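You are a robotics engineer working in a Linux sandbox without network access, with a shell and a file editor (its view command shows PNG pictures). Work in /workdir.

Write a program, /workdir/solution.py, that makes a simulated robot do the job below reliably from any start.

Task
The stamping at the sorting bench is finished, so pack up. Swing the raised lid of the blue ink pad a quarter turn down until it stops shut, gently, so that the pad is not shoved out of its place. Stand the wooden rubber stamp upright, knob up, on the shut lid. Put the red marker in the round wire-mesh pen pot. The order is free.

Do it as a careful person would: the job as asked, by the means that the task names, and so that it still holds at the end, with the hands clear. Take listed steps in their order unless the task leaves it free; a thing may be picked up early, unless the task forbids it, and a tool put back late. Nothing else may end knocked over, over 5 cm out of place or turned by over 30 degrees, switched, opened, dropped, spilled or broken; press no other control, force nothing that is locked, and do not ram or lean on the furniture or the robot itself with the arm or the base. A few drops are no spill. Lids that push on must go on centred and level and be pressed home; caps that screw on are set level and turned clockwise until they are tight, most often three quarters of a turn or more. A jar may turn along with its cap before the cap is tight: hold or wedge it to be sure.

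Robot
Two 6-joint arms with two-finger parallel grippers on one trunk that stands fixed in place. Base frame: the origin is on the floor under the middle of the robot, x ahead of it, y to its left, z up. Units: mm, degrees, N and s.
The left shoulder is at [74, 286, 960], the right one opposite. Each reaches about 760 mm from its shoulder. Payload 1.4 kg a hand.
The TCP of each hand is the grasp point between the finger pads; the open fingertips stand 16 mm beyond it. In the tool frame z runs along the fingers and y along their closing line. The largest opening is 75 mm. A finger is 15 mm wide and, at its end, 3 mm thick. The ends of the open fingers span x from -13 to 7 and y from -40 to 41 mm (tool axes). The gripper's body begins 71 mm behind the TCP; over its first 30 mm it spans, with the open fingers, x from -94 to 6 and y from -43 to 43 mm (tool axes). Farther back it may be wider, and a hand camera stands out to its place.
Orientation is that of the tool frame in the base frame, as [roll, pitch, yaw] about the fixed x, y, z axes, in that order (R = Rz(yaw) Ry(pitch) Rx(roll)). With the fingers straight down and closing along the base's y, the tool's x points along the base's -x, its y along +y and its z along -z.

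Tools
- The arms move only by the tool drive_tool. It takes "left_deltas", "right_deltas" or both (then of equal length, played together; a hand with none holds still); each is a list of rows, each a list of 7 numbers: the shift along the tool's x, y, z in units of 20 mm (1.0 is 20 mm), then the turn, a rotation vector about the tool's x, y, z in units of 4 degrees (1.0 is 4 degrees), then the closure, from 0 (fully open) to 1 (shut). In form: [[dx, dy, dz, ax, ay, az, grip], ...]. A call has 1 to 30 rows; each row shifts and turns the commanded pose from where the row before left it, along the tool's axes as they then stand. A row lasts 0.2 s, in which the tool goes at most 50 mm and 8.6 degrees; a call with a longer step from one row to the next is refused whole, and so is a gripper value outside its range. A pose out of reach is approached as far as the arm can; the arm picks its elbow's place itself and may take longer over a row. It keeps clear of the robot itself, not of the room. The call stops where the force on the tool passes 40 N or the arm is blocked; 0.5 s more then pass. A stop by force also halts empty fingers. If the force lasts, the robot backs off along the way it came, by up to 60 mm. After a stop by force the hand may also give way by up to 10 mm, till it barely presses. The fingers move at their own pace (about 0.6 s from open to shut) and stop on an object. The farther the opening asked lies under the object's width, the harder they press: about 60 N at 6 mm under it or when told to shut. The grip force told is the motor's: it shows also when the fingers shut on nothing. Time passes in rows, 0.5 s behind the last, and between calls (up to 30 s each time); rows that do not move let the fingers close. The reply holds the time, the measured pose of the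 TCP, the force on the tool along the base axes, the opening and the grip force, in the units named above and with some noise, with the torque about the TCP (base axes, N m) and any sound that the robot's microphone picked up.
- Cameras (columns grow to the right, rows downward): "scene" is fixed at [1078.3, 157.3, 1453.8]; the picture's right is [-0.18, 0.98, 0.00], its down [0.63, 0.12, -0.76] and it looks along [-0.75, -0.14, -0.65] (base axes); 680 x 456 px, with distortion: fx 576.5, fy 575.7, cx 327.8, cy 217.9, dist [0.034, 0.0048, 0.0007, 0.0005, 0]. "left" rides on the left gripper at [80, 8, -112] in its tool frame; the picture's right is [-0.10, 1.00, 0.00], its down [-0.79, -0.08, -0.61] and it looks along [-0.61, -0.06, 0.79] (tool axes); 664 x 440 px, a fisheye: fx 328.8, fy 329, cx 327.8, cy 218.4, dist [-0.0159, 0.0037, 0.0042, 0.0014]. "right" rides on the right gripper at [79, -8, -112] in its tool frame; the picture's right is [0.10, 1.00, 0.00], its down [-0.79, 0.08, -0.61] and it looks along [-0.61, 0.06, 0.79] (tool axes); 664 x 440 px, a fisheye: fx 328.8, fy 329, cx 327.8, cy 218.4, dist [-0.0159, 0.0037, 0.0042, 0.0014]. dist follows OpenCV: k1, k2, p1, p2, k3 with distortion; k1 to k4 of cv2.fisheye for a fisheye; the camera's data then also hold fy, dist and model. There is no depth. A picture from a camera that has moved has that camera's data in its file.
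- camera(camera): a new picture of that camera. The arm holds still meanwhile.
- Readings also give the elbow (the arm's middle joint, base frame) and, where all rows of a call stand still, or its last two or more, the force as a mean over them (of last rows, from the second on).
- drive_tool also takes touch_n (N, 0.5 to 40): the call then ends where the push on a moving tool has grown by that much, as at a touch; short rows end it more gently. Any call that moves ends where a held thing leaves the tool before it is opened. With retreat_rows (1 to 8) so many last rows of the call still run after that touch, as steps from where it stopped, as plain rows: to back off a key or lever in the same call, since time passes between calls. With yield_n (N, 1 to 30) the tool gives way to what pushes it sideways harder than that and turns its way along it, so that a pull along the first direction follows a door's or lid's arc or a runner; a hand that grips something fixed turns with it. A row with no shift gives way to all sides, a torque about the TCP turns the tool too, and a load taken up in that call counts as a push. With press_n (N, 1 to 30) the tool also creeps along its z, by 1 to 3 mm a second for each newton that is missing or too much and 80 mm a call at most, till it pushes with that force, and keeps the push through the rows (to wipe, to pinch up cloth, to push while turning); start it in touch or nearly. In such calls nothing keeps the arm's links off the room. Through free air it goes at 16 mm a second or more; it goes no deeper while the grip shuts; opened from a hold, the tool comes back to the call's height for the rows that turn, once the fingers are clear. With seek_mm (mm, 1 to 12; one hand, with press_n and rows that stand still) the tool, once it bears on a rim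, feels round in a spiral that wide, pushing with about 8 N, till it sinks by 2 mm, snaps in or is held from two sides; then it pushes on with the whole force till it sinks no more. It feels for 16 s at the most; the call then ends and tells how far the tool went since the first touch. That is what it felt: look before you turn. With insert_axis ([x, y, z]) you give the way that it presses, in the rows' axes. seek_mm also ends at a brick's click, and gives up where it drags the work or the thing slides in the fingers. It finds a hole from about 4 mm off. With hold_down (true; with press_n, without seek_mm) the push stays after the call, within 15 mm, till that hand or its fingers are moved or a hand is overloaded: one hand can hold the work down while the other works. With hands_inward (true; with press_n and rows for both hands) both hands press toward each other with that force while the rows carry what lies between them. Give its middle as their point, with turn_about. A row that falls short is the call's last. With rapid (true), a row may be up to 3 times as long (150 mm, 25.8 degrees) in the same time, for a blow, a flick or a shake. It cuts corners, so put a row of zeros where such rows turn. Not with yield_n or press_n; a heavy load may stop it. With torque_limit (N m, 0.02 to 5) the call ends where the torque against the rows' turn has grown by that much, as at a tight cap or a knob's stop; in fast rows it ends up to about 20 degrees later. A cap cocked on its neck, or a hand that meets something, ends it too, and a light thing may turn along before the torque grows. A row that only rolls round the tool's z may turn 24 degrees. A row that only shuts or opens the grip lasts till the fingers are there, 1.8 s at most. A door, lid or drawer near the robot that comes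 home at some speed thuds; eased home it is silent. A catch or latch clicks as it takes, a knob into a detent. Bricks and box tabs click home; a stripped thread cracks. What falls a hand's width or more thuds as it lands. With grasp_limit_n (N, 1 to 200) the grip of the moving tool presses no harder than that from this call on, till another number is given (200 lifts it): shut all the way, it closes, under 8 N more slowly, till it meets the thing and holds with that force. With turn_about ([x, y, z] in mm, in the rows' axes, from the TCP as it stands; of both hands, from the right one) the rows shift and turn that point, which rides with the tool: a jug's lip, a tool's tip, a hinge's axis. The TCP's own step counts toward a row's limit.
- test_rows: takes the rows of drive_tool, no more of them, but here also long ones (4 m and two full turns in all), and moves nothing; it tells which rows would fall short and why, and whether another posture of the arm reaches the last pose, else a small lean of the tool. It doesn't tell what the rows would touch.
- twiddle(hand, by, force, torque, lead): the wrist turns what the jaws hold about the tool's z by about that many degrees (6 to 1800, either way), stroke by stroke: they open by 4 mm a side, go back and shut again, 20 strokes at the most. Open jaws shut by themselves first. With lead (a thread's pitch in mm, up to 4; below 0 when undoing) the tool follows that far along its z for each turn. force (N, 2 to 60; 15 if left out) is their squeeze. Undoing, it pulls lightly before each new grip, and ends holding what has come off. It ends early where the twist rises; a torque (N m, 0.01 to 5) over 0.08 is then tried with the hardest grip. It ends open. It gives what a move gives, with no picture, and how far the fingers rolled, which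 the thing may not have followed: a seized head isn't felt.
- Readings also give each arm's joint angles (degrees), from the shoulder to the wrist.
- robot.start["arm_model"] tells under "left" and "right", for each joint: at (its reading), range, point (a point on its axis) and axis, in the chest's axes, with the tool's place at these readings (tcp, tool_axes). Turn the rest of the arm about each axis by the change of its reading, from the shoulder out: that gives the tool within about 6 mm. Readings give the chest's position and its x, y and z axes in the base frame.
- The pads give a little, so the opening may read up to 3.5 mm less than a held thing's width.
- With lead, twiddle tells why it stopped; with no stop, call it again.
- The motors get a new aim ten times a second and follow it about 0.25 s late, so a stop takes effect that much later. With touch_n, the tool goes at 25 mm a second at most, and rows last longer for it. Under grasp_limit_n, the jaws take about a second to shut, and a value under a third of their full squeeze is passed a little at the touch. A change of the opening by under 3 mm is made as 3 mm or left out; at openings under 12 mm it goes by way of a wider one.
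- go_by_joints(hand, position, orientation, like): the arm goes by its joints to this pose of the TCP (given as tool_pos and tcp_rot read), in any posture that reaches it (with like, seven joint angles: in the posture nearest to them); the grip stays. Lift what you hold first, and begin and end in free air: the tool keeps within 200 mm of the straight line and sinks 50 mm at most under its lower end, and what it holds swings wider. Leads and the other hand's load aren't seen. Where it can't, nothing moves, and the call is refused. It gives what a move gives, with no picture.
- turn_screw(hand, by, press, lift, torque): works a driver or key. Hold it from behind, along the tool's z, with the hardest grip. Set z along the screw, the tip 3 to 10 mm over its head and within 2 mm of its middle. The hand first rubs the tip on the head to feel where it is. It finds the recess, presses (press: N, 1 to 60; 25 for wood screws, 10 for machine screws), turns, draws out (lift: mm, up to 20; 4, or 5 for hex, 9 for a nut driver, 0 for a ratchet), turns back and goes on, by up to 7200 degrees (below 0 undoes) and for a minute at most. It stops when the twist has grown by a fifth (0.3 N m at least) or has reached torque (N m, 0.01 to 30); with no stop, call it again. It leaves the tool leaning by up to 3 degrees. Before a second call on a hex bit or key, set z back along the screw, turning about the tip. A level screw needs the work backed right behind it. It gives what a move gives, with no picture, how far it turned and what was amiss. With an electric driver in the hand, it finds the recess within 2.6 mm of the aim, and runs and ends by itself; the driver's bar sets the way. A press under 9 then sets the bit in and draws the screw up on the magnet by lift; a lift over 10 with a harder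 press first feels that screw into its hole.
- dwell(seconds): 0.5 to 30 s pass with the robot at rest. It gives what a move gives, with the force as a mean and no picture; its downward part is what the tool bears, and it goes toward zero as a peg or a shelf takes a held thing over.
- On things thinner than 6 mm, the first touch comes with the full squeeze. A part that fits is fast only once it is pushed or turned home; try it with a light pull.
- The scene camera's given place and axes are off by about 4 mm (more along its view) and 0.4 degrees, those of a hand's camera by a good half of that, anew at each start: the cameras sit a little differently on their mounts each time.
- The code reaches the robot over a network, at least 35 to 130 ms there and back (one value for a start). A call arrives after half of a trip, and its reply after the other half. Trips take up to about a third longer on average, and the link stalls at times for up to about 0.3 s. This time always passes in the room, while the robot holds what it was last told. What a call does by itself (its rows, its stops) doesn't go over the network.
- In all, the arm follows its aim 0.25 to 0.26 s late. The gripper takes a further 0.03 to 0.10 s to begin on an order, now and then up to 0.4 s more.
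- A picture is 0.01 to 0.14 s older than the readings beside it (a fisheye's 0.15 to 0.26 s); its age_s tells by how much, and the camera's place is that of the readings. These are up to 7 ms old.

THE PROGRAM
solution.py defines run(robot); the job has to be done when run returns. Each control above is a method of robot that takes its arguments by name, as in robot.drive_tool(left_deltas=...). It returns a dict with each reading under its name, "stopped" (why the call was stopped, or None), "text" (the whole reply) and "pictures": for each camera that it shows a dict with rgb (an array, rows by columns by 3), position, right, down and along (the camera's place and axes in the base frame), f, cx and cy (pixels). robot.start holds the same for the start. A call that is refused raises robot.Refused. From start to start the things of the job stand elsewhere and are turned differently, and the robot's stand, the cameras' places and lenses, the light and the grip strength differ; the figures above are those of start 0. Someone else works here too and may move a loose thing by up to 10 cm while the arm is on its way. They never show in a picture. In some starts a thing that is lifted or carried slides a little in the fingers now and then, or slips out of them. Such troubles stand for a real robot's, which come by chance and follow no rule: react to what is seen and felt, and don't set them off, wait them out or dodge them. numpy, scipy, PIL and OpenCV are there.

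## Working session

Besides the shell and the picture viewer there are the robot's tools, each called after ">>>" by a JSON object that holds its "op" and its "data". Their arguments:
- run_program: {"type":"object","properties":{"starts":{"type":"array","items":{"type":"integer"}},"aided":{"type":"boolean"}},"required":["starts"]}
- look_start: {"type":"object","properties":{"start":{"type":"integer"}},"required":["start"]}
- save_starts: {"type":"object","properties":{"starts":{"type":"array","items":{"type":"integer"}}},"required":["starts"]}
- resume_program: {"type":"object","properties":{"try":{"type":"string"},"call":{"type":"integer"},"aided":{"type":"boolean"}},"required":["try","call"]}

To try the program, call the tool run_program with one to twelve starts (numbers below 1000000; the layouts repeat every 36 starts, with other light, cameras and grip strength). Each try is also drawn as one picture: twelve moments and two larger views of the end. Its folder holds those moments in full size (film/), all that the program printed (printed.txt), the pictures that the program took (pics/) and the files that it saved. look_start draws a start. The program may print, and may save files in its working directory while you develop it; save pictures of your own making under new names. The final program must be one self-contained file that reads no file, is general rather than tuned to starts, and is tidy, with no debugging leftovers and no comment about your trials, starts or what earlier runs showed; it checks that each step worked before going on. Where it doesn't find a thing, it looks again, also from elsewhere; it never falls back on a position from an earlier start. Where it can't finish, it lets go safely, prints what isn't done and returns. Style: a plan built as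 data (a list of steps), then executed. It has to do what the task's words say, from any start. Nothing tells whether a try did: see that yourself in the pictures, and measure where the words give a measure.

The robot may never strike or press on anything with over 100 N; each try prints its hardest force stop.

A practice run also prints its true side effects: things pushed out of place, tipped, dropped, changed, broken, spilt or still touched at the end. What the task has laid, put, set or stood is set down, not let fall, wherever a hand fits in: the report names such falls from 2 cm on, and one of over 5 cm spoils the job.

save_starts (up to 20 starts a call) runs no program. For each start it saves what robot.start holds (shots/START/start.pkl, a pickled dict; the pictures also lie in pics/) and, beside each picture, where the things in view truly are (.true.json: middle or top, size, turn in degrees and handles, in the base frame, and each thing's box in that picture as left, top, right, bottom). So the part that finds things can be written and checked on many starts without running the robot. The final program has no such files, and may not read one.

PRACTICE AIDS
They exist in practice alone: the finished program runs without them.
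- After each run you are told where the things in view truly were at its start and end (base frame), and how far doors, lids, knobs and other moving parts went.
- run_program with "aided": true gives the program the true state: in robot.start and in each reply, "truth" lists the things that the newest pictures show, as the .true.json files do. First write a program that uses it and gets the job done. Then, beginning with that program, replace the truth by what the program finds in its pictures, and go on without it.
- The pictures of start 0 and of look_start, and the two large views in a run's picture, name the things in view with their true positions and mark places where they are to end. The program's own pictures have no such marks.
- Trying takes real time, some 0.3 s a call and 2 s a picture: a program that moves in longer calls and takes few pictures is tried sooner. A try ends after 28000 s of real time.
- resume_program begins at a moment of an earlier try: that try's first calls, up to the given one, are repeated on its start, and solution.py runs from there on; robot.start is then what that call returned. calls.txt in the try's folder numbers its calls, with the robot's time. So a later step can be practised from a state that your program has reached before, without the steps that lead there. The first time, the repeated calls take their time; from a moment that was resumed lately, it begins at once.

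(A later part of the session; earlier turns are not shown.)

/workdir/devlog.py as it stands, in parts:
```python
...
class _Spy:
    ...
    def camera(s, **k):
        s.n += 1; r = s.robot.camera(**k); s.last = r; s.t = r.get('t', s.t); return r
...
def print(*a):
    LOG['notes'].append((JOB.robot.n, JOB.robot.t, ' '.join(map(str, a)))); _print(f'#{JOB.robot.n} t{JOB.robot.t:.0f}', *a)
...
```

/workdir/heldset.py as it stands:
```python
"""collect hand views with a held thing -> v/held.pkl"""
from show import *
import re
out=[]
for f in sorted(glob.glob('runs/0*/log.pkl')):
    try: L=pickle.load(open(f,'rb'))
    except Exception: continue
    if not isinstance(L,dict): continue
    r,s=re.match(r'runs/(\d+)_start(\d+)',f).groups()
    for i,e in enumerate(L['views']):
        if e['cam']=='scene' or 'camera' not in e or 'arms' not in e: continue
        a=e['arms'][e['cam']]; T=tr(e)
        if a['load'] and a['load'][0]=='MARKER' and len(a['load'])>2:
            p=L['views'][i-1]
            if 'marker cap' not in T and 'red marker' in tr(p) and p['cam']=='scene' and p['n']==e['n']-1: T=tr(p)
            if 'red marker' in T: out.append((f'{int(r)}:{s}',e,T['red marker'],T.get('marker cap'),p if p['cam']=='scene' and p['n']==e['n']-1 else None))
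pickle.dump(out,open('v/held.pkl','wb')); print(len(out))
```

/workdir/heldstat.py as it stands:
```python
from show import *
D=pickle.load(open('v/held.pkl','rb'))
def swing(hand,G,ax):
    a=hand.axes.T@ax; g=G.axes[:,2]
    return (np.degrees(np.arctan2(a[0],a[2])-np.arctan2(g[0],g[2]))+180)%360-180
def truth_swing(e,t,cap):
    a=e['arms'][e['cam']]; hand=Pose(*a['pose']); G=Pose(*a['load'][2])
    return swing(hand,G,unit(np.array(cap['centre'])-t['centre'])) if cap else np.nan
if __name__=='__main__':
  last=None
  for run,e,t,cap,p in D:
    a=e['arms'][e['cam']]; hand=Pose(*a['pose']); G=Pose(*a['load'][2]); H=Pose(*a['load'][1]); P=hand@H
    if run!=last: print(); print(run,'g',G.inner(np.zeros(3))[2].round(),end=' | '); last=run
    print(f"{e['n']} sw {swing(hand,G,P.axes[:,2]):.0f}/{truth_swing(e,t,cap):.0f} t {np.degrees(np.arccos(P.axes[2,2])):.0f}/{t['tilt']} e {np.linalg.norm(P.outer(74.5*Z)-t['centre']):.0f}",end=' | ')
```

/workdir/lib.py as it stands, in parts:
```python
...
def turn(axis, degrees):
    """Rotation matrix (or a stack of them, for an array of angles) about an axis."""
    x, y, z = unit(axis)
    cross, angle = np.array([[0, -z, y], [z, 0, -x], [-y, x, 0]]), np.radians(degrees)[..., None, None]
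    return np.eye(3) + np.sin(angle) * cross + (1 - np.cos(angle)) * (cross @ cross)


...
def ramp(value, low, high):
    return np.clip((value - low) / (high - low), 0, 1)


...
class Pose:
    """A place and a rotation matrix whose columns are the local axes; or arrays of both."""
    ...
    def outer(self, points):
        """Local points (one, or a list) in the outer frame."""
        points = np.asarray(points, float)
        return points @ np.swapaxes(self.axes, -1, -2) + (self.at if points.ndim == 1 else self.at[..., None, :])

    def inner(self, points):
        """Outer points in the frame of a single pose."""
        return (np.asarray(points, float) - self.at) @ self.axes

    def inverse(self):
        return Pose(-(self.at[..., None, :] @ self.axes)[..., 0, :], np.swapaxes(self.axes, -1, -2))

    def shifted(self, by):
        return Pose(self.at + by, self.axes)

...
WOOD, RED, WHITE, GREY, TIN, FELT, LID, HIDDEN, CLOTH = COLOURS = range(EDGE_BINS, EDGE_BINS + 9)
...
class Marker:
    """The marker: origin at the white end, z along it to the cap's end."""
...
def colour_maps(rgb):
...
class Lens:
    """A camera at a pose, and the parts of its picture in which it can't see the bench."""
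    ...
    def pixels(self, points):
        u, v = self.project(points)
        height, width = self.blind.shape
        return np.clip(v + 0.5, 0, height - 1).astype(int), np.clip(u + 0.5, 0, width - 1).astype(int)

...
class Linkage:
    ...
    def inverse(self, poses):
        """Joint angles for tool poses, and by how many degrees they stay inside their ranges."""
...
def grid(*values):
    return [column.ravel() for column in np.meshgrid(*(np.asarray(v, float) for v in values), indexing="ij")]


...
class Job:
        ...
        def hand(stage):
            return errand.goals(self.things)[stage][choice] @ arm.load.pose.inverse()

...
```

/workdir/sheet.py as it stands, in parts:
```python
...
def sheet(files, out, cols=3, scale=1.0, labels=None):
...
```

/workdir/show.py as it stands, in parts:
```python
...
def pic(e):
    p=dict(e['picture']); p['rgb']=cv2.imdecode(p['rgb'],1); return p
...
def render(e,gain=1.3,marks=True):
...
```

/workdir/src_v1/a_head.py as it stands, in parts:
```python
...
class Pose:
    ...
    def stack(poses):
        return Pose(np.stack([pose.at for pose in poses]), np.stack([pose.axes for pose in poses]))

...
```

>>> {"op": "run_program", "data": {"starts": [1,6,7,13,20,26,30,34], "aided": true}}

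```text
start 1: the program ran to its end; ended at 27 s after 6 calls; force stops 0; side effects: none; picture: runs/048_start1/film.png
truly, at the start (base frame, mm): ink pad lid middle [550.0, -60.0, 764.0], turned to 85.0 degrees (shut 0.0, open 180.0); rubber stamp middle [424.0, -219.0, 759.0], turned -111.0 degrees; ink pad middle [544.0, -98.0, 726.0], turned -9.0 degrees; red marker middle [565.0, 5.0, 727.0], turned -90.0 degrees; pen pot middle [436.0, 238.0, 769.0], turned 91.0 degrees
truly, at the end (base frame, mm): ink pad lid middle [550.0, -60.0, 764.0], turned to 85.0 degrees (shut 0.0, open 180.0); rubber stamp middle [424.0, -219.0, 759.0], turned -111.0 degrees; ink pad middle [544.0, -98.0, 726.0], turned -9.0 degrees; red marker middle [565.0, 5.0, 727.0], turned -90.0 degrees; pen pot middle [436.0, 238.0, 769.0], turned 91.0 degrees; marker cap middle [631.0, 5.0, 727.0], turned -90.0 degrees; oblong clear tub middle [799.0, -59.0, 754.0], turned -92.0 degrees; peach lid middle [792.0, 228.0, 732.0], turned -90.0 degrees
truly, parts that move: ink pad lid turns from 0 (shut) to 180 (open) degrees: 85 at the start, 85 to 85 on the way, 85 at the end
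#6 t25 setback: there is no free way to take the red marker

start 6: the program ran to its end; ended at 54 s after 27 calls; force stops 0; side effects: none; picture: runs/048_start6/film.png
truly, at the start (base frame, mm): ink pad lid middle [494.0, -106.0, 764.0], turned to 85.0 degrees (shut 0.0, open 180.0); rubber stamp middle [410.0, -252.0, 759.0], turned 90.0 degrees; ink pad middle [462.0, -84.0, 726.0], turned -125.0 degrees; red marker middle [465.0, 55.0, 727.0], turned -90.0 degrees; pen pot middle [459.0, 165.0, 769.0], turned -129.0 degrees; marker cap middle [531.0, 55.0, 727.0], turned -90.0 degrees
truly, at the end (base frame, mm): ink pad lid middle [494.0, -106.0, 764.0], turned to 85.0 degrees (shut 0.0, open 180.0); rubber stamp middle [410.0, -252.0, 759.0], turned 90.0 degrees; ink pad middle [462.0, -84.0, 726.0], turned -125.0 degrees; red marker middle [455.0, 68.0, 727.0], turned -87.0 degrees; pen pot middle [459.0, 165.0, 769.0], turned -129.0 degrees; marker cap middle [521.0, 71.0, 727.0], turned -87.0 degrees; oblong clear tub middle [699.0, -9.0, 754.0], turned -92.0 degrees; peach lid middle [692.0, 278.0, 732.0], turned -90.0 degrees; cut-out transfer middle [723.0, -261.0, 725.0], its own corners [[696.0, -236.0, 724.0], [697.0, -285.0, 726.0], [749.0, -267.0, 724.0], [749.0, -254.0, 724.0]], 100% lying open; oblong transfer offcut middle [700.0, -277.0, 725.0], its own corners [[685.0, -252.0, 724.0], [687.0, -304.0, 724.0], [715.0, -303.0, 724.0], [713.0, -251.0, 724.0]], 100% lying open
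truly, parts that move: ink pad lid turns from 0 (shut) to 180 (open) degrees: 85 at the start, 85 to 85 on the way, 85 at the end
#27 t54 setback: the left arm stopped short: the red marker slipped out

start 7: the program ran to its end; ended at 122 s after 72 calls; force stops 0; side effects: marker is still touched; picture: runs/048_start7/film.png
truly, at the start (base frame, mm): ink pad lid middle [457.0, -124.0, 764.0], turned to 85.0 degrees (shut 0.0, open 180.0); rubber stamp middle [328.0, -165.0, 759.0], turned 150.0 degrees; ink pad middle [418.0, -126.0, 726.0], turned -87.0 degrees; red marker middle [465.0, 5.0, 727.0], turned -90.0 degrees; pen pot middle [500.0, 90.0, 769.0], turned 180.0 degrees; marker cap middle [531.0, 5.0, 727.0], turned -90.0 degrees
truly, at the end (base frame, mm): ink pad lid middle [457.0, -124.0, 764.0], turned to 85.0 degrees (shut 0.0, open 180.0); rubber stamp middle [328.0, -165.0, 759.0], turned 150.0 degrees; ink pad middle [418.0, -126.0, 726.0], turned -87.0 degrees; red marker middle [403.0, -14.0, 831.0], turned -12.0 degrees; pen pot middle [500.0, 90.0, 769.0], turned 180.0 degrees; marker cap middle [452.0, 11.0, 794.0], turned -12.0 degrees; oblong clear tub middle [699.0, -59.0, 754.0], turned -92.0 degrees; yellow paper scrap middle [745.0, 122.0, 724.0], its own corners [[736.0, 126.0, 724.0], [743.0, 113.0, 724.0], [753.0, 119.0, 724.0], [746.0, 132.0, 724.0]], 100% lying open; peach lid middle [692.0, 228.0, 732.0], turned -90.0 degrees
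truly, parts that move: ink pad lid turns from 0 (shut) to 180 (open) degrees: 85 at the start, 85 to 85 on the way, 85 at the end
#72 t122 swung by 50

start 13: the program ran to its end; ended at 104 s after 70 calls; force stops 0; side effects: marker is still touched; picture: runs/048_start13/film.png
truly, at the start (base frame, mm): ink pad lid middle [202.0, -490.0, 764.0], turned to 85.0 degrees (shut 0.0, open 180.0); rubber stamp middle [139.0, -519.0, 759.0], turned -116.0 degrees; ink pad middle [223.0, -457.0, 726.0], turned 147.0 degrees; red marker middle [403.0, -325.0, 727.0], turned -135.0 degrees; pen pot middle [467.0, -70.0, 769.0], turned 7.0 degrees; marker cap middle [450.0, -372.0, 727.0], turned -135.0 degrees; oblong clear tub middle [523.0, -536.0, 754.0], turned -137.0 degrees
truly, at the end (base frame, mm): ink pad lid middle [202.0, -490.0, 764.0], turned to 85.0 degrees (shut 0.0, open 180.0); rubber stamp middle [139.0, -519.0, 759.0], turned -116.0 degrees; ink pad middle [223.0, -457.0, 726.0], turned 147.0 degrees; red marker middle [388.0, -391.0, 835.0], turned 89.0 degrees; pen pot middle [467.0, -70.0, 769.0], turned 7.0 degrees; marker cap middle [399.0, -340.0, 793.0], turned 89.0 degrees; oblong clear tub middle [524.0, -536.0, 754.0], turned -137.0 degrees; cut-out transfer middle [363.0, -731.0, 725.0], its own corners [[361.0, -695.0, 724.0], [327.0, -730.0, 726.0], [376.0, -753.0, 724.0], [385.0, -744.0, 724.0]], 100% lying open; oblong transfer offcut middle [335.0, -727.0, 725.0], its own corners [[342.0, -698.0, 724.0], [307.0, -736.0, 724.0], [327.0, -755.0, 724.0], [363.0, -717.0, 724.0]], 100% lying open; yellow paper scrap middle [684.0, -440.0, 724.0], its own corners [[680.0, -431.0, 724.0], [676.0, -445.0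, 724.0], [688.0, -449.0, 724.0], [691.0, -434.0, 724.0]], 100% lying open; yellow paper scrap middle [700.0, -476.0, 724.0], its own corners [[704.0, -467.0, 724.0], [690.0, -474.0, 724.0], [695.0, -484.0, 724.0], [709.0, -478.0, 724.0]], 100% lying open; low clear tub middle [651.0, -656.0, 750.0], turned -135.0 degrees; coral bowl middle [533.0, -760.0, 763.0], turned -135.0 degrees; small blue button middle [718.0, -516.0, 729.0], turned -82.0 degrees; small blue button middle [727.0, -506.0, 729.0], turned -127.0 degrees; peach lid middle [721.0, -328.0, 732.0], turned -135.0 degrees
truly, parts that move: ink pad lid turns from 0 (shut) to 180 (open) degrees: 85 at the start, 85 to 85 on the way, 85 at the end
#70 t104 swung by 50

start 20: the program ran to its end; ended at 103 s after 71 calls; force stops 0; side effects: marker is still touched; picture: runs/048_start20/film.png
truly, at the start (base frame, mm): ink pad lid middle [297.0, -400.0, 764.0], turned to 85.0 degrees (shut 0.0, open 180.0); rubber stamp middle [166.0, -522.0, 759.0], turned 46.0 degrees; ink pad middle [277.0, -433.0, 726.0], turned -32.0 degrees; red marker middle [403.0, -325.0, 727.0], turned -135.0 degrees; pen pot middle [453.0, -42.0, 769.0], turned -102.0 degrees; marker cap middle [450.0, -372.0, 727.0], turned -135.0 degrees; oblong clear tub middle [523.0, -536.0, 754.0], turned -137.0 degrees
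truly, at the end (base frame, mm): ink pad lid middle [297.0, -400.0, 764.0], turned to 85.0 degrees (shut 0.0, open 180.0); rubber stamp middle [166.0, -522.0, 759.0], turned 46.0 degrees; ink pad middle [277.0, -433.0, 726.0], turned -32.0 degrees; red marker middle [375.0, -280.0, 842.0], turned -80.0 degrees; pen pot middle [453.0, -42.0, 769.0], turned -102.0 degrees; marker cap middle [398.0, -329.0, 802.0], turned -80.0 degrees; oblong clear tub middle [523.0, -536.0, 754.0], turned -137.0 degrees; peach lid middle [721.0, -328.0, 732.0], turned -135.0 degrees; yellow paper scrap middle [684.0, -440.0, 724.0], its own corners [[680.0, -431.0, 724.0], [676.0, -445.0, 724.0], [688.0, -449.0, 724.0], [691.0, -434.0, 724.0]], 100% lying open; yellow paper scrap middle [700.0, -476.0, 724.0], its own corners [[704.0, -467.0, 724.0], [690.0, -474.0, 724.0], [695.0, -484.0, 724.0], [709.0, -478.0, 724.0]], 100% lying open
truly, parts that move: ink pad lid turns from 0 (shut) to 180 (open) degrees: 85 at the start, 85 to 85 on the way, 85 at the end
#71 t103 swung by 50

start 26: the program ran to its end; ended at 55 s after 27 calls; force stops 0; side effects: marker is still touched; picture: runs/048_start26/film.png
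truly, at the start (base frame, mm): ink pad lid middle [483.0, -85.0, 764.0], turned to 85.0 degrees (shut 0.0, open 180.0); rubber stamp middle [341.0, -180.0, 759.0], turned -147.0 degrees; ink pad middle [477.0, -46.0, 726.0], turned -171.0 degrees; red marker middle [515.0, 55.0, 727.0], turned -90.0 degrees; pen pot middle [343.0, 68.0, 769.0], turned -8.0 degrees; marker cap middle [581.0, 55.0, 727.0], turned -90.0 degrees
truly, at the end (base frame, mm): ink pad lid middle [483.0, -85.0, 764.0], turned to 85.0 degrees (shut 0.0, open 180.0); rubber stamp middle [341.0, -180.0, 759.0], turned -147.0 degrees; ink pad middle [477.0, -46.0, 726.0], turned -171.0 degrees; red marker middle [508.0, 58.0, 771.0], turned -89.0 degrees; pen pot middle [343.0, 68.0, 769.0], turned -8.0 degrees; marker cap middle [575.0, 61.0, 768.0], turned -89.0 degrees; oblong clear tub middle [749.0, -9.0, 754.0], turned -92.0 degrees; peach lid middle [742.0, 278.0, 732.0], turned -90.0 degrees
truly, parts that move: ink pad lid turns from 0 (shut) to 180 (open) degrees: 85 at the start, 85 to 85 on the way, 85 at the end
#27 t55 setback: there is no free way to swing

start 30: the program ran to its end; ended at 53 s after 26 calls; force stops 0; side effects: marker is still touched; picture: runs/048_start30/film.png
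truly, at the start (base frame, mm): ink pad lid middle [588.0, -59.0, 764.0], turned to 85.0 degrees (shut 0.0, open 180.0); rubber stamp middle [349.0, -77.0, 759.0], turned -38.0 degrees; ink pad middle [571.0, -94.0, 726.0], turned -26.0 degrees; red marker middle [515.0, 55.0, 727.0], turned -90.0 degrees; pen pot middle [421.0, 152.0, 769.0], turned -63.0 degrees; marker cap middle [581.0, 55.0, 727.0], turned -90.0 degrees
truly, at the end (base frame, mm): ink pad lid middle [588.0, -59.0, 764.0], turned to 85.0 degrees (shut 0.0, open 180.0); rubber stamp middle [349.0, -77.0, 759.0], turned -38.0 degrees; ink pad middle [571.0, -94.0, 726.0], turned -26.0 degrees; red marker middle [508.0, 59.0, 772.0], turned -99.0 degrees; pen pot middle [421.0, 152.0, 769.0], turned -63.0 degrees; marker cap middle [575.0, 59.0, 770.0], turned -99.0 degrees; oblong clear tub middle [749.0, -9.0, 754.0], turned -92.0 degrees; peach lid middle [742.0, 278.0, 732.0], turned -90.0 degrees; cut-out transfer middle [773.0, -261.0, 725.0], its own corners [[746.0, -236.0, 724.0], [747.0, -285.0, 726.0], [799.0, -267.0, 724.0], [799.0, -254.0, 724.0]], 100% lying open; oblong transfer offcut middle [750.0, -277.0, 725.0], its own corners [[735.0, -252.0, 724.0], [737.0, -304.0, 724.0], [765.0, -303.0, 724.0], [763.0, -251.0, 724.0]], 100% lying open
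truly, parts that move: ink pad lid turns from 0 (shut) to 180 (open) degrees: 85 at the start, 85 to 85 on the way, 85 at the end
#26 t53 setback: there is no free way to swing

start 34: the program ran to its end; ended at 54 s after 27 calls; force stops 0; side effects: marker is still touched; marker/cap is still touched; picture: runs/048_start34/film.png
truly, at the start (base frame, mm): ink pad lid middle [416.0, -78.0, 764.0], turned to 85.0 degrees (shut 0.0, open 180.0); rubber stamp middle [453.0, -222.0, 759.0], turned 15.0 degrees; ink pad middle [423.0, -39.0, 726.0], turned 170.0 degrees; red marker middle [465.0, 105.0, 727.0], turned -90.0 degrees; pen pot middle [299.0, 128.0, 769.0], turned -152.0 degrees; marker cap middle [532.0, 105.0, 727.0], turned -90.0 degrees
truly, at the end (base frame, mm): ink pad lid middle [416.0, -78.0, 764.0], turned to 85.0 degrees (shut 0.0, open 180.0); rubber stamp middle [453.0, -222.0, 759.0], turned 15.0 degrees; ink pad middle [423.0, -39.0, 726.0], turned 170.0 degrees; red marker middle [462.0, 108.0, 772.0], turned -92.0 degrees; pen pot middle [299.0, 128.0, 769.0], turned -152.0 degrees; marker cap middle [529.0, 108.0, 771.0], turned -92.0 degrees; oblong clear tub middle [699.0, 41.0, 754.0], turned -92.0 degrees; peach lid middle [692.0, 328.0, 732.0], turned -90.0 degrees; tall clear tub middle [859.0, 199.0, 773.0], turned -90.0 degrees; low clear tub middle [875.0, 46.0, 750.0], turned -90.0 degrees; cut-out transfer middle [723.0, -211.0, 725.0], its own corners [[697.0, -186.0, 724.0], [697.0, -235.0, 726.0], [749.0, -217.0, 724.0], [749.0, -204.0, 724.0]], 100% lying open; oblong transfer offcut middle [700.0, -227.0, 725.0], its own corners [[685.0, -202.0, 724.0], [687.0, -254.0, 724.0], [715.0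, -253.0, 724.0], [713.0, -201.0, 724.0]], 100% lying open; purple rubber band middle [791.0, 381.0, 726.0], its own corners [[778.0, 379.0, 727.0], [791.0, 368.0, 727.0], [806.0, 379.0, 726.0], [787.0, 395.0, 726.0]], 100% lying open; yellow paper strip middle [822.0, 374.0, 727.0], its own corners [[831.0, 396.0, 726.0], [809.0, 355.0, 727.0], [813.0, 353.0, 727.0], [835.0, 393.0, 725.0]], 100% lying open; coral bowl middle [864.0, -111.0, 763.0], turned -90.0 degrees; cream paper strip middle [815.0, 406.0, 725.0], its own corners [[802.0, 418.0, 725.0], [826.0, 391.0, 725.0], [829.0, 394.0, 725.0], [805.0, 420.0, 725.0]], 100% lying open
truly, parts that move: ink pad lid turns from 0 (shut) to 180 (open) degrees: 85 at the start, 85 to 85 on the way, 85 at the end
#27 t54 setback: there is no free way to swing
```

```bash
cd /workdir && export OMP_NUM_THREADS=1 OPENBLAS_NUM_THREADS=1 && python heldset.py && python heldstat.py | tail -8 | cut -c1-500
```

```text
192
45:0 g 29.0 | 38 sw 0/-7 t 179/169 e 14 | 41 sw 0/-5 t 171/166 e 15 | 62 sw 0/-4 t 171/167 e 14 | 
46:0 g 29.0 | 92 sw 0/-7 t 179/169 e 12 | 95 sw 0/-6 t 180/172 e 13 | 117 sw 0/-7 t 178/173 e 13 | 
46:3 g 28.0 | 83 sw 0/2 t 179/178 e 3 | 86 sw 0/-0 t 180/180 e 6 | 109 sw -2/0 t 178/179 e 8 | 
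47:0 g 29.0 | 49 sw 6/5 t 172/172 e 12 | 52 sw 0/9 t 178/168 e 7 | 55 sw 0/13 t 178/165 e 9 | 64 sw 0/5 t 179/173 e 16 | 67 sw 9/8 t 172/172 e 14 | 93 sw 0/9 t 173/178 e 17 | 
47:3 g 27.0 | 38 sw 0/2 t 178/175 e 16 | 41 sw 0/10 t 178/168 e 17 | 44 sw 0/13 t 178/164 e 19 | 47 sw 0/17 t 178/160 e 21 | 50 sw 0/22 t 178/156 e 22 | 53 sw 0/32 t 178/146 e 29 | 56 sw 0/37 t 178/141 e 32 | 65 sw 0/41 t 179/138 e 33 | 68 sw 0/40 t 179/140 e 27 | 98 sw 0/41 t 179/140 e 28 | 101 sw 0/39 t 180/140 e 28 | 133 sw 0/40 t 180/140 e 28 | 136 sw 0/40 t 180/140 e 29 | 225 sw 0/-2 t 179/176 e 16 | 228 sw 0/2 t 179/177 e 13 | 249 sw 0/2 t 179/175 e 14 | 
48:13 g 28.0 | 46 sw 0/2 t 177/175 e 7 | 49 sw 0/10 t 177/167 e 9 | 52 sw 0/13 t 177/163 e 12 | 55 sw -0/18 t 177/159 e 14 | 58 sw 0/23 t 177/154 e 17 | 61 sw 0/32 t 178/146 e 24 | 64 sw 0/41 t 178/137 e 31 | 67 sw 0/49 t 177/129 e 38 | 
48:20 g 29.0 | 47 sw 0/11 t 178/166 e 15 | 50 sw 0/19 t 178/158 e 21 | 53 sw 0/24 t 178/154 e 25 | 56 sw 0/27 t 179/150 e 28 | 59 sw 0/32 t 179/147 e 31 | 62 sw 0/38 t 179/140 e 36 | 65 sw 0/43 t 179/135 e 41 | 68 sw 0/53 t 179/127 e 48 | 
48:7 g 17.0 | 48 sw 0/4 t 177/173 e 11 | 51 sw 0/12 t 177/165 e 12 | 54 sw 0/16 t 177/161 e 14 | 57 sw 0/20 t 177/157 e 15 | 60 sw 0/31 t 178/146 e 23 | 63 sw 0/37 t 178/141 e 25 | 66 sw 0/44 t 178/134 e 30 | 69 sw 0/55 t 178/124 e 37 | 
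```

```bash
cd /workdir && export OMP_NUM_THREADS=1 OPENBLAS_NUM_THREADS=1 && cat > heldfit.py <<'EOF'
from heldstat import *
import os,time
P=dict(miss=0.4,white=1.0,lo=0.03,hi=0.12,prior=1.0,R=6.5)
P.update(eval(sys.argv[1]) if len(sys.argv)>1 else {})
def estimate(v,hand,grasped):
    eye=hand.inner(v.camera.at); bearings=np.arange(-70,15,0.25)
    fan=eye*[1,0,1]+175*turn(Y,bearings)@Z+np.outer(range(-6,7,2),Y)[:,None]
    px=v.pixels(hand.outer(fan))
    if P.get('map'): red=v.maps[RED][px].max(0)
    else:
        r,g,b=np.moveaxis(cv2.GaussianBlur(np.float32(v.picture['rgb']),(0,0),0.8)[px],-1,0)
        red=(ramp((r-g)/(r+g+10),P['lo'],P['hi'])*ramp((g-b)/(r+10),0.2,0.1)).max(0)
    white=v.maps[WHITE][px].max(0) if not P.get('bright') else None
    if white is None:
        l=cv2.GaussianBlur(np.float32(v.picture['rgb']),(0,0),0.8)[px].min(-1); white=ramp(l,*P['bright']).max(0)
    swing,slide,shift=grid(np.arange(-40,71,1.5),range(-12,13,3),np.arange(-4.5,5,1.5))
    pivot=grasped.outer(grasped.inner(10*Z)[2]*Z)
    poses=Pose(pivot,turn(Y,swing))@Pose(-pivot)@grasped@Pose(np.outer(slide,Z))
    side=np.cross(Y,poses.axes[...,2])
    poses=poses.shifted(shift[:,None]*side)
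    ends=np.array([0,*Marker.BARREL,Marker.LENGTH])
    corners=poses.outer(np.outer(ends,Z))[:,:,None]+P['R']*np.stack([side,-side],1)[:,None]-eye
    seen=np.degrees(np.arctan2(corners[...,0],corners[...,2]))
    seen=np.concatenate([seen[:,:-1],seen[:,1:]],-1)
    depth=poses.inverse().outer(eye)[:,2:]
    far=abs(depth-np.clip(depth,ends[:-1],ends[1:]))
    hit=(seen.min(-1)[...,None]<bearings)&(bearings<seen.max(-1)[...,None])
    part=np.where(hit.any(1),np.where(hit,far[...,None],np.inf).argmin(1),2)
    score=((part==0)@(P['white']*(2*white-1))+(part==1)@((1+P['miss'])*red-P['miss']))*0.25
    score-=P['prior']*(abs(swing)/25+np.square(slide/6)*0.5+np.square(shift/2.5)*0.5)
    i=score.argmax(); return swing[i],slide[i],shift[i],score[i],poses[i]
last=None; E=[]; t0=time.time()
for run,e,t,cap,p in D:
    a=e['arms'][e['cam']]; hand=Pose(*a['pose']); G=Pose(*a['load'][2])
    v=Lens(pic(e),Pose(*e['camera'])); v.maps={k:m for k,m in zip(COLOURS,colour_maps(np.float32(v.picture['rgb'])))}
    s,sl,sh,sc,H=estimate(v,hand,G); tt=truth_swing(e,t,cap)
    E.append((run,e['n'],s,tt,e['where'][-1]))
    if P.get('v'):
        if run!=last: print(); print(run,end=' | '); last=run
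        print(f"{s:.0f}/{tt:.0f} ({sl:.0f},{sh:.0f}) {sc:.0f}",end=' | ')
un=np.array([s for r,n,s,tt,w in E if int(r.split(':')[0])<47 and r!='44:53'])
cf=np.array([s-tt for r,n,s,tt,w in E if w=='confirm' and not np.isnan(tt)])
st=[]
for r in ('47:3','48:13','48:20','48:7'):
    d=np.array([s-tt for rr,n,s,tt,w in E if rr==r and w=='view' or rr==r and n<60]); st.append((d-np.median(d)).round().tolist())
print('\n',P,'unswung mean %.1f sd %.1f max %.0f'%(un.mean(),un.std(),abs(un).max()),'| confirm err mean %.1f sd %.1f max %.0f'%(cf.mean(),cf.std(),abs(cf).max()),st,'%.2fs'%((time.time()-t0)/len(D)))
EOF
python heldfit.py "dict(v=1)" | cut -c1-420
```

```text
10:10 | 0/3 (0,2) 11 | 0/4 (6,2) 15 | 0/4 (3,0) 15 | 
10:11 | 0/-1 (0,0) 19 | -1/2 (3,2) 19 | -1/3 (0,0) 19 | 
10:12 | 2/7 (-3,2) 20 | -22/3 (3,0) 21 | -22/3 (3,0) 22 | 
10:13 | -1/-9 (3,0) 19 | -1/2 (3,0) 19 | -1/1 (3,0) 19 | 
11:10 | 2/6 (0,0) 9 | 2/5 (3,0) 9 | 2/5 (0,0) 9 | 
11:13 | 0/-3 (3,0) 20 | 0/2 (3,0) 20 | -1/3 (3,0) 20 | 
11:14 | 0/-4 (3,2) 13 | 0/2 (3,2) 13 | -1/2 (3,2) 13 | 
11:15 | 0/-2 (3,0) 19 | 0/2 (3,0) 19 | -2/3 (3,0) 19 | 
11:16 | -1/3 (-3,2) 20 | -1/2 (0,3) 19 | -4/1 (0,2) 19 | 
11:17 | -2/-3 (3,0) 22 | -2/0 (0,0) 21 | -2/-0 (3,0) 20 | 
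11:19 | -1/5 (3,2) 23 | -40/2 (9,0) 26 | -40/2 (9,0) 26 | 
11:20 | -1/-1 (0,0) 22 | 0/2 (0,2) 22 | -12/2 (3,0) 23 | 
11:21 | -1/-3 (3,0) 19 | -1/2 (3,0) 19 | -2/2 (3,0) 20 | 
11:22 | 0/-4 (0,2) 20 | -1/3 (0,2) 19 | 0/3 (-3,2) 20 | 
11:24 | 0/-1 (-3,2) 16 | 2/5 (-3,2) 16 | 0/4 (-3,2) 17 | 
11:32 | -1/-3 (3,2) 20 | -1/-2 (0,2) 19 | -1/-1 (0,0) 19 | 
37:14 | -1/4 (0,2) 16 | 0/1 (0,0) 16 | -2/0 (0,2) 17 | 
37:15 | 0/-1 (0,0) 20 | -1/2 (0,0) 20 | -1/2 (0,0) 20 | 
37:19 | -1/6 (3,0) 19 | -26/3 (9,0) 21 | -22/2 (6,0) 20 | 
37:20 | -1/-3 (-3,0) 24 | -1/1 (-3,0) 24 | -18/1 (3,0) 25 | 
37:24 | -2/-3 (0,2) 15 | -1/-11 (0,0) 15 | 
37:32 | 0/-1 (0,2) 20 | -1/0 (0,2) 19 | -1/0 (0,2) 19 | 
39:0 | -2/-4 (6,0) 21 | -2/2 (6,0) 21 | -2/1 (6,0) 21 | 
39:1 | 0/0 (0,2) 23 | 0/2 (0,2) 23 | -4/3 (0,0) 23 | 
39:2 | -4/-6 (6,-2) 26 | -36/1 (9,0) 26 | -36/-0 (9,0) 29 | 
39:27 | -1/-3 (0,2) 22 | -1/1 (-6,0) 24 | -7/1 (0,0) 22 | 
39:28 | -2/-1 (3,0) 22 | -1/0 (0,-2) 24 | -2/0 (3,0) 22 | 
39:29 | -1/1 (3,0) 19 | -1/1 (3,0) 20 | -1/1 (3,0) 20 | 
39:3 | -1/-4 (3,0) 17 | -4/2 (-3,0) 22 | -1/2 (6,0) 18 | 
39:30 | 0/2 (0,0) 28 | 0/3 (0,0) 28 | -13/2 (3,0) 28 | 
39:31 | 0/-4 (0,0) 19 | 0/1 (0,0) 19 | 0/2 (0,0) 19 | 
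39:33 | -1/-4 (3,0) 22 | -2/0 (-3,0) 25 | -1/0 (3,0) 22 | 
39:34 | -2/3 (0,2) 26 | -1/2 (0,0) 27 | -10/-0 (0,0) 28 | 
39:35 | -1/-1 (0,0) 22 | -2/1 (-6,0) 25 | -2/1 (0,0) 22 | 
44:40 | -1/-3 (0,0) 17 | -1/2 (0,0) 18 | -1/1 (0,0) 18 | 
44:41 | 0/7 (0,2) 17 | 0/1 (0,2) 17 | 0/1 (0,2) 17 | 
44:42 | -2/-2 (0,0) 22 | -2/1 (-3,0) 25 | -1/1 (6,0) 21 | 
44:43 | -1/4 (3,0) 15 | -1/2 (3,0) 15 | -2/1 (0,0) 16 | 
44:44 | -6/-2 (-3,0) 25 | -2/0 (6,0) 22 | -7/-0 (6,-2) 23 | 
44:45 | -1/4 (0,2) 19 | -4/2 (0,0) 20 | -4/1 (0,0) 19 | 
44:46 | -1/2 (-3,2) 17 | -1/0 (-3,2) 17 | -2/-1 (-3,2) 18 | 
44:47 | -1/-2 (0,0) 18 | -1/0 (0,0) 19 | -1/-1 (3,0) 19 | 
44:48 | -1/4 (3,0) 22 | -1/1 (3,0) 22 | -1/1 (3,0) 22 | 
44:49 | -1/-3 (6,-2) 22 | -1/1 (6,0) 22 | -1/1 (6,-2) 22 | 
44:52 | -1/3 (0,0) 22 | -1/1 (0,0) 19 | -2/1 (3,0) 21 | 
44:53 | 23/25 (0,3) 2 | -10/31 (0,0) 7 | 22/nan (3,3) 3 | 
45:0 | -4/-7 (6,0) 21 | -4/-5 (6,0) 20 | -6/-4 (6,0) 21 | 
46:0 | -2/-7 (6,0) 21 | -2/-6 (6,0) 21 | -7/-7 (6,-2) 21 | 
46:3 | 0/2 (3,0) 11 | -1/-0 (0,0) 10 | 0/0 (3,0) 13 | 
47:0 | 0/5 (3,-2) 21 | 4/9 (3,0) 20 | 8/13 (3,0) 17 | 8/5 (0,0) 16 | 5/8 (3,0) 16 | 2/9 (3,0) 17 | 
47:3 | 5/2 (0,0) 9 | 12/10 (3,2) 5 | 14/13 (0,0) 5 | 24/17 (0,0) 6 | 28/22 (3,2) 6 | 40/32 (0,2) 13 | 44/37 (3,2) 15 | 42/41 (3,2) 13 | 41/40 (9,2) 12 | 41/41 (3,2) 12 | 41/39 (9,2) 12 | 41/40 (9,2) 12 | 41/40 (9,2) 12 | 0/-2 (3,0) 14 | 0/2 (3,0) 15 | 0/2 (3,0) 15 | 
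48:13 | 4/2 (0,0) 16 | 12/10 (0,0) 12 | 16/13 (0,0) 9 | 23/18 (3,2) 6 | 26/23 (0,0) 5 | 36/32 (3,2) 7 | 47/41 (6,2) 12 | 54/49 (6,3) 16 | 
48:20 | -1/11 (-12,2) 13 | 10/19 (-6,3) 11 | 20/24 (0,2) 7 | 23/27 (0,3) 6 | 29/32 (3,3) 4 | 30/38 (0,2) 4 | 29/43 (3,0) 4 | 52/53 (6,3) 6 | 
48:7 | 5/4 (3,2) 7 | 16/12 (0,0) 5 | 16/16 (0,-2) 4 | 23/20 (3,0) 6 | 35/31 (0,0) 11 | 40/37 (0,0) 12 | 47/44 (0,0) 13 | 58/55 (3,-2) 18 | 
 {'miss': 0.4, 'white': 1.0, 'lo': 0.03, 'hi': 0.12, 'prior': 1.0, 'R': 6.5, 'v': 1} unswung mean -3.2 sd 7.3 max 40 | confirm err mean -5.5 sd 9.5 max 42 [[-2.0, -3.0, -5.0, 1.0, 0.0, 2.0, 2.0], [-1.0, 0.0, -1.0, 2.0, 0.0], [-8.0, -5.0, 0.0, 0.0, 1.0], [-1.0, 2.0, -3.0, 1.0]] 0.07s
```

```bash
cd /workdir && export OMP_NUM_THREADS=1 OPENBLAS_NUM_THREADS=1 && (for p in "map=1" "map=1,miss=0.25" "lo=0.08,hi=0.2" "lo=0.08,hi=0.2,miss=0.25" "lo=0.12,hi=0.24,miss=0.3" "lo=0.08,hi=0.2,prior=0.5"; do echo "dict($p)"; done) | xargs -P2 -I{} python heldfit.py {} | grep -v '^$' | cut -c1-400
```

```text
 {'miss': 0.25, 'white': 1.0, 'lo': 0.03, 'hi': 0.12, 'prior': 1.0, 'R': 6.5, 'map': 1} unswung mean -0.4 sd 1.3 max 5 | confirm err mean -1.9 sd 3.3 max 29 [[-1.0, -2.0, -5.0, 0.0, 0.0, 1.0, 0.0], [-1.0, 0.0, 2.0, 1.0, -3.0], [-2.0, -12.0, 4.0, 3.0, 0.0], [7.0, 0.0, -4.0, -0.0]] 0.07s
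 {'miss': 0.4, 'white': 1.0, 'lo': 0.03, 'hi': 0.12, 'prior': 1.0, 'R': 6.5, 'map': 1} unswung mean -0.1 sd 1.5 max 10 | confirm err mean -1.6 sd 3.3 max 29 [[-1.0, -2.0, -5.0, 0.0, 0.0, 1.0, 0.0], [-2.0, 1.0, 5.0, 0.0, -4.0], [-0.0, -6.0, 1.0, 0.0, 0.0], [8.0, 1.0, -4.0, -1.0]] 0.07s
 {'miss': 0.4, 'white': 1.0, 'lo': 0.08, 'hi': 0.2, 'prior': 1.0, 'R': 6.5} unswung mean -0.5 sd 1.3 max 4 | confirm err mean -1.8 sd 3.2 max 29 [[-1.0, -2.0, -5.0, 1.0, 0.0, 1.0, 2.0], [0.0, -0.0, 0.0, 2.0, -0.0], [-2.0, -4.0, 0.0, 1.0, 1.0], [-0.0, 1.0, -4.0, 0.0]] 0.06s
 {'miss': 0.25, 'white': 1.0, 'lo': 0.08, 'hi': 0.2, 'prior': 1.0, 'R': 6.5} unswung mean -0.7 sd 1.3 max 4 | confirm err mean -2.0 sd 3.3 max 29 [[-2.0, -2.0, -5.0, 1.0, 0.0, 1.0, 2.0], [0.0, -0.0, 0.0, 2.0, -0.0], [-0.0, -11.0, 2.0, 3.0, 0.0], [-0.0, 1.0, -4.0, 0.0]] 0.06s
 {'miss': 0.3, 'white': 1.0, 'lo': 0.12, 'hi': 0.24, 'prior': 1.0, 'R': 6.5} unswung mean -0.4 sd 1.3 max 4 | confirm err mean -1.7 sd 3.2 max 29 [[0.0, -1.0, -4.0, -7.0, 1.0, 2.0, 1.0], [0.0, -0.0, 3.0, 2.0, -0.0], [-1.0, -13.0, 0.0, 3.0, 2.0], [-0.0, 1.0, -4.0, 0.0]] 0.06s
 {'miss': 0.4, 'white': 1.0, 'lo': 0.08, 'hi': 0.2, 'prior': 0.5, 'R': 6.5} unswung mean -0.6 sd 1.3 max 4 | confirm err mean -1.8 sd 2.8 max 23 [[-1.0, -0.0, -0.0, 3.0, 0.0, 2.0, 3.0], [0.0, -0.0, 0.0, 2.0, -0.0], [-5.0, -4.0, 0.0, 1.0, 1.0], [-0.0, 1.0, -4.0, 0.0]] 0.06s
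```

```bash
cd /workdir && export OMP_NUM_THREADS=1 OPENBLAS_NUM_THREADS=1 && python - <<'EOF'
from heldstat import *
ims=[]
for run,e,t,cap,p in D:
    if (run,e['n']) in [('44:53',66),('44:53',94),('48:20',47),('48:20',50),('48:20',62),('48:20',65),('47:3',44),('39:0',65),('46:3',86),('11:10',53),('48:7',48),('48:7',54),('44:44',97),('39:34',103)]:
        a=e['arms'][e['cam']]; hand=Pose(*a['pose']); v=Lens(pic(e),Pose(*e['camera']))
        eye=hand.inner(v.camera.at); bearings=np.arange(-70,15,2)
        fan=eye*[1,0,1]+175*turn(Y,bearings)@Z+np.outer([-6,0,6],Y)[:,None]
        im=render(e,marks=False); r,c=v.pixels(hand.outer(fan)); im[r,c]=(0,255,0)
        ims.append(im[70:330,240:420]); print(run,e['n'],eye.round(1))
sheet(ims,'v/s.png',cols=7,scale=1.2)
EOF
```

```text
11:10 53 [  79.3    7.  -110.5]
39:0 65 [  79.4    8.4 -111.1]
39:34 103 [  79.4    8.6 -110.8]
44:44 97 [  80.     7.8 -111.1]
44:53 66 [  80.5    7.8 -110.9]
44:53 94 [  80.5    7.8 -110.9]
46:3 86 [  79.3    6.8 -111. ]
47:3 44 [  79.3    6.8 -111. ]
48:20 47 [  79.4   -7.3 -111.8]
48:20 50 [  79.4   -7.3 -111.8]
48:20 62 [  79.4   -7.3 -111.8]
48:20 65 [  79.4   -7.3 -111.8]
48:7 48 [  78.7    8.1 -110.9]
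48:7 54 [  78.7    8.1 -110.9]
```

View /workdir/v/s.png

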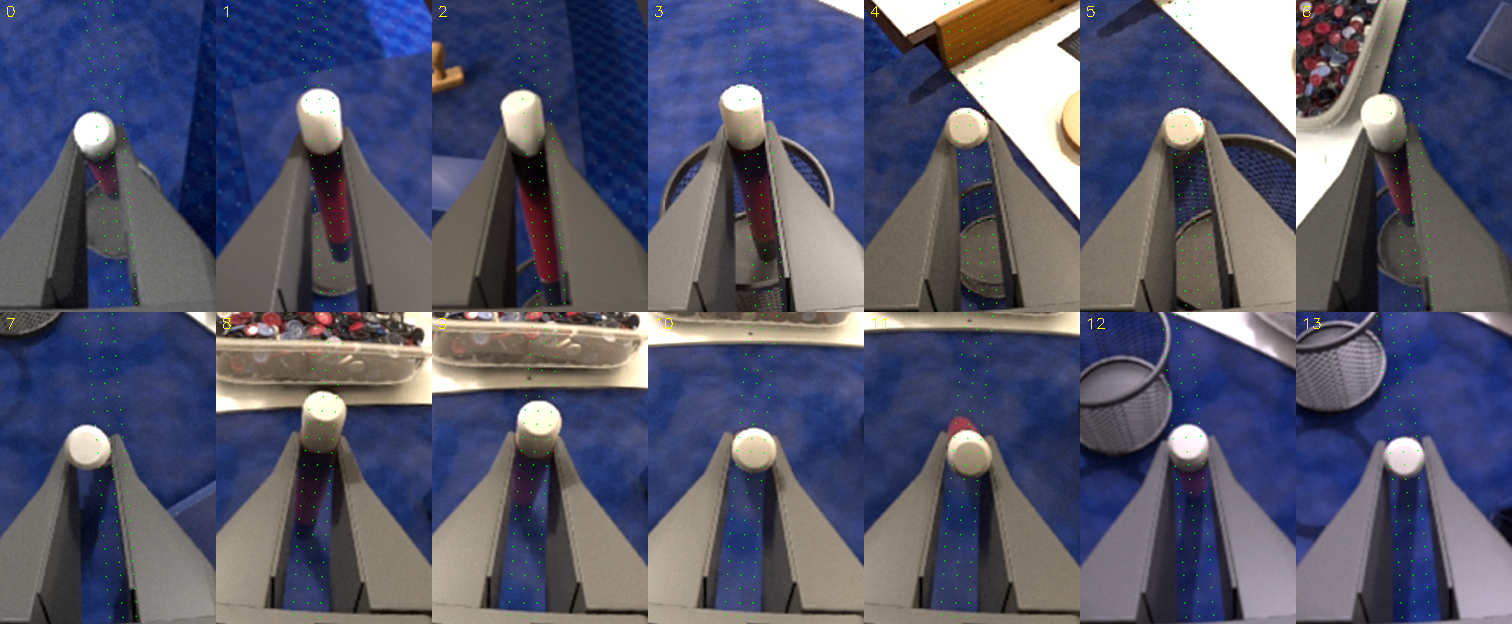

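```bash
cd /workdir && export OMP_NUM_THREADS=1 OPENBLAS_NUM_THREADS=1 && sed -i "s/P\['white'\]\*(2\*white-1)/(P['white']+P['wm'])*white-P['wm']/; s/^P=dict(.*/P=dict(miss=0.4,white=0.3,wm=1.0,lo=0.08,hi=0.2,prior=0.5,R=6.5,fan=6)/; s/range(-6,7,2)/range(-P['fan'],P['fan']+1,2)/" heldfit.py && (for p in "" "white=0.1" "white=0.5" "miss=0.6" "miss=0.6,white=0.15,wm=0.5" "fan=8" "map=1" "prior=0.3" "lo=0.06,hi=0.16,miss=0.6" "lo=0.1,hi=0.18,miss=0.5,fan=8"; do echo "dict($p)"; done) | xargs -P2 -I{} python heldfit.py {} | grep -v '^$' | cut -c1-400
```

```text
 {'miss': 0.4, 'white': 0.3, 'wm': 1.0, 'lo': 0.08, 'hi': 0.2, 'prior': 0.5, 'R': 6.5, 'fan': 6} unswung mean -0.7 sd 1.3 max 4 | confirm err mean -1.8 sd 2.5 max 17 [[-2.0, -2.0, -3.0, 1.0, 0.0, 1.0, 2.0], [0.0, -0.0, 0.0, 2.0, -0.0], [-1.0, -2.0, 0.0, 1.0, 1.0], [-0.0, 1.0, -4.0, 0.0]] 0.07s
 {'miss': 0.4, 'white': 0.1, 'wm': 1.0, 'lo': 0.08, 'hi': 0.2, 'prior': 0.5, 'R': 6.5, 'fan': 6} unswung mean -0.7 sd 1.3 max 4 | confirm err mean -1.8 sd 2.0 max 10 [[-2.0, -2.0, -3.0, 1.0, 0.0, 1.0, 2.0], [0.0, -2.0, 0.0, 2.0, -0.0], [-1.0, -2.0, 0.0, 1.0, 1.0], [-0.0, 1.0, -4.0, 0.0]] 0.07s
 {'miss': 0.4, 'white': 0.5, 'wm': 1.0, 'lo': 0.08, 'hi': 0.2, 'prior': 0.5, 'R': 6.5, 'fan': 6} unswung mean -0.6 sd 1.3 max 4 | confirm err mean -1.8 sd 2.5 max 17 [[-2.0, -2.0, -2.0, 1.0, 0.0, 1.0, 2.0], [0.0, -0.0, 0.0, 2.0, -0.0], [-1.0, -4.0, 0.0, 1.0, 1.0], [-0.0, 1.0, -4.0, 0.0]] 0.07s
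 {'miss': 0.6, 'white': 0.3, 'wm': 1.0, 'lo': 0.08, 'hi': 0.2, 'prior': 0.5, 'R': 6.5, 'fan': 6} unswung mean -0.5 sd 1.3 max 4 | confirm err mean -1.6 sd 2.0 max 10 [[-1.0, -2.0, -3.0, 1.0, 0.0, 1.0, 2.0], [0.0, -0.0, 0.0, 2.0, -0.0], [-1.0, -1.0, 0.0, 1.0, 1.0], [-0.0, 1.0, -4.0, 0.0]] 0.07s
 {'miss': 0.6, 'white': 0.15, 'wm': 0.5, 'lo': 0.08, 'hi': 0.2, 'prior': 0.5, 'R': 6.5, 'fan': 6} unswung mean -0.8 sd 1.2 max 4 | confirm err mean -1.8 sd 1.9 max 10 [[-1.0, -2.0, -3.0, 1.0, 0.0, 1.0, 2.0], [0.0, -2.0, 0.0, 2.0, -0.0], [-1.0, -1.0, 0.0, 1.0, 1.0], [-0.0, 1.0, -4.0, 0.0]] 0.07s
 {'miss': 0.4, 'white': 0.3, 'wm': 1.0, 'lo': 0.08, 'hi': 0.2, 'prior': 0.5, 'R': 6.5, 'fan': 8} unswung mean -0.7 sd 1.3 max 4 | confirm err mean -1.7 sd 2.0 max 10 [[-2.0, -2.0, -3.0, 1.0, 0.0, 1.0, 2.0], [0.0, -2.0, 0.0, 2.0, -0.0], [-1.0, -2.0, 0.0, 3.0, 2.0], [-1.0, 2.0, -3.0, 1.0]] 0.07s
 {'miss': 0.4, 'white': 0.3, 'wm': 1.0, 'lo': 0.08, 'hi': 0.2, 'prior': 0.5, 'R': 6.5, 'fan': 6, 'map': 1} unswung mean -0.2 sd 1.9 max 16 | confirm err mean -1.6 sd 2.5 max 17 [[-1.0, -0.0, -3.0, 0.0, 0.0, 1.0, 0.0], [-4.0, 0.0, 4.0, 2.0, -5.0], [-3.0, 6.0, 2.0, 0.0, -3.0], [11.0, 1.0, -4.0, -1.0]] 0.07s
 {'miss': 0.4, 'white': 0.3, 'wm': 1.0, 'lo': 0.08, 'hi': 0.2, 'prior': 0.3, 'R': 6.5, 'fan': 6} unswung mean -0.9 sd 1.3 max 4 | confirm err mean -2.0 sd 2.0 max 9 [[-2.0, -2.0, -3.0, 1.0, 0.0, 1.0, 2.0], [0.0, -2.0, 0.0, 2.0, -0.0], [-1.0, -2.0, 0.0, 1.0, 1.0], [-0.0, 1.0, -4.0, 0.0]] 0.08s
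 {'miss': 0.6, 'white': 0.3, 'wm': 1.0, 'lo': 0.06, 'hi': 0.16, 'prior': 0.5, 'R': 6.5, 'fan': 6} unswung mean -0.8 sd 1.4 max 4 | confirm err mean -1.9 sd 1.9 max 10 [[-1.0, -3.0, -3.0, 1.0, 0.0, 1.0, 2.0], [0.0, -0.0, 0.0, 2.0, -0.0], [-1.0, -2.0, 0.0, 1.0, 1.0], [-0.0, 1.0, -4.0, 0.0]] 0.07s
 {'miss': 0.5, 'white': 0.3, 'wm': 1.0, 'lo': 0.1, 'hi': 0.18, 'prior': 0.5, 'R': 6.5, 'fan': 8} unswung mean -0.6 sd 1.3 max 4 | confirm err mean -1.6 sd 1.9 max 10 [[-2.0, -2.0, -3.0, 1.0, 0.0, 1.0, 2.0], [0.0, -2.0, 0.0, 2.0, -0.0], [-0.0, 0.0, -1.0, 2.0, 3.0], [-1.0, 2.0, -3.0, 1.0]] 0.07s
```

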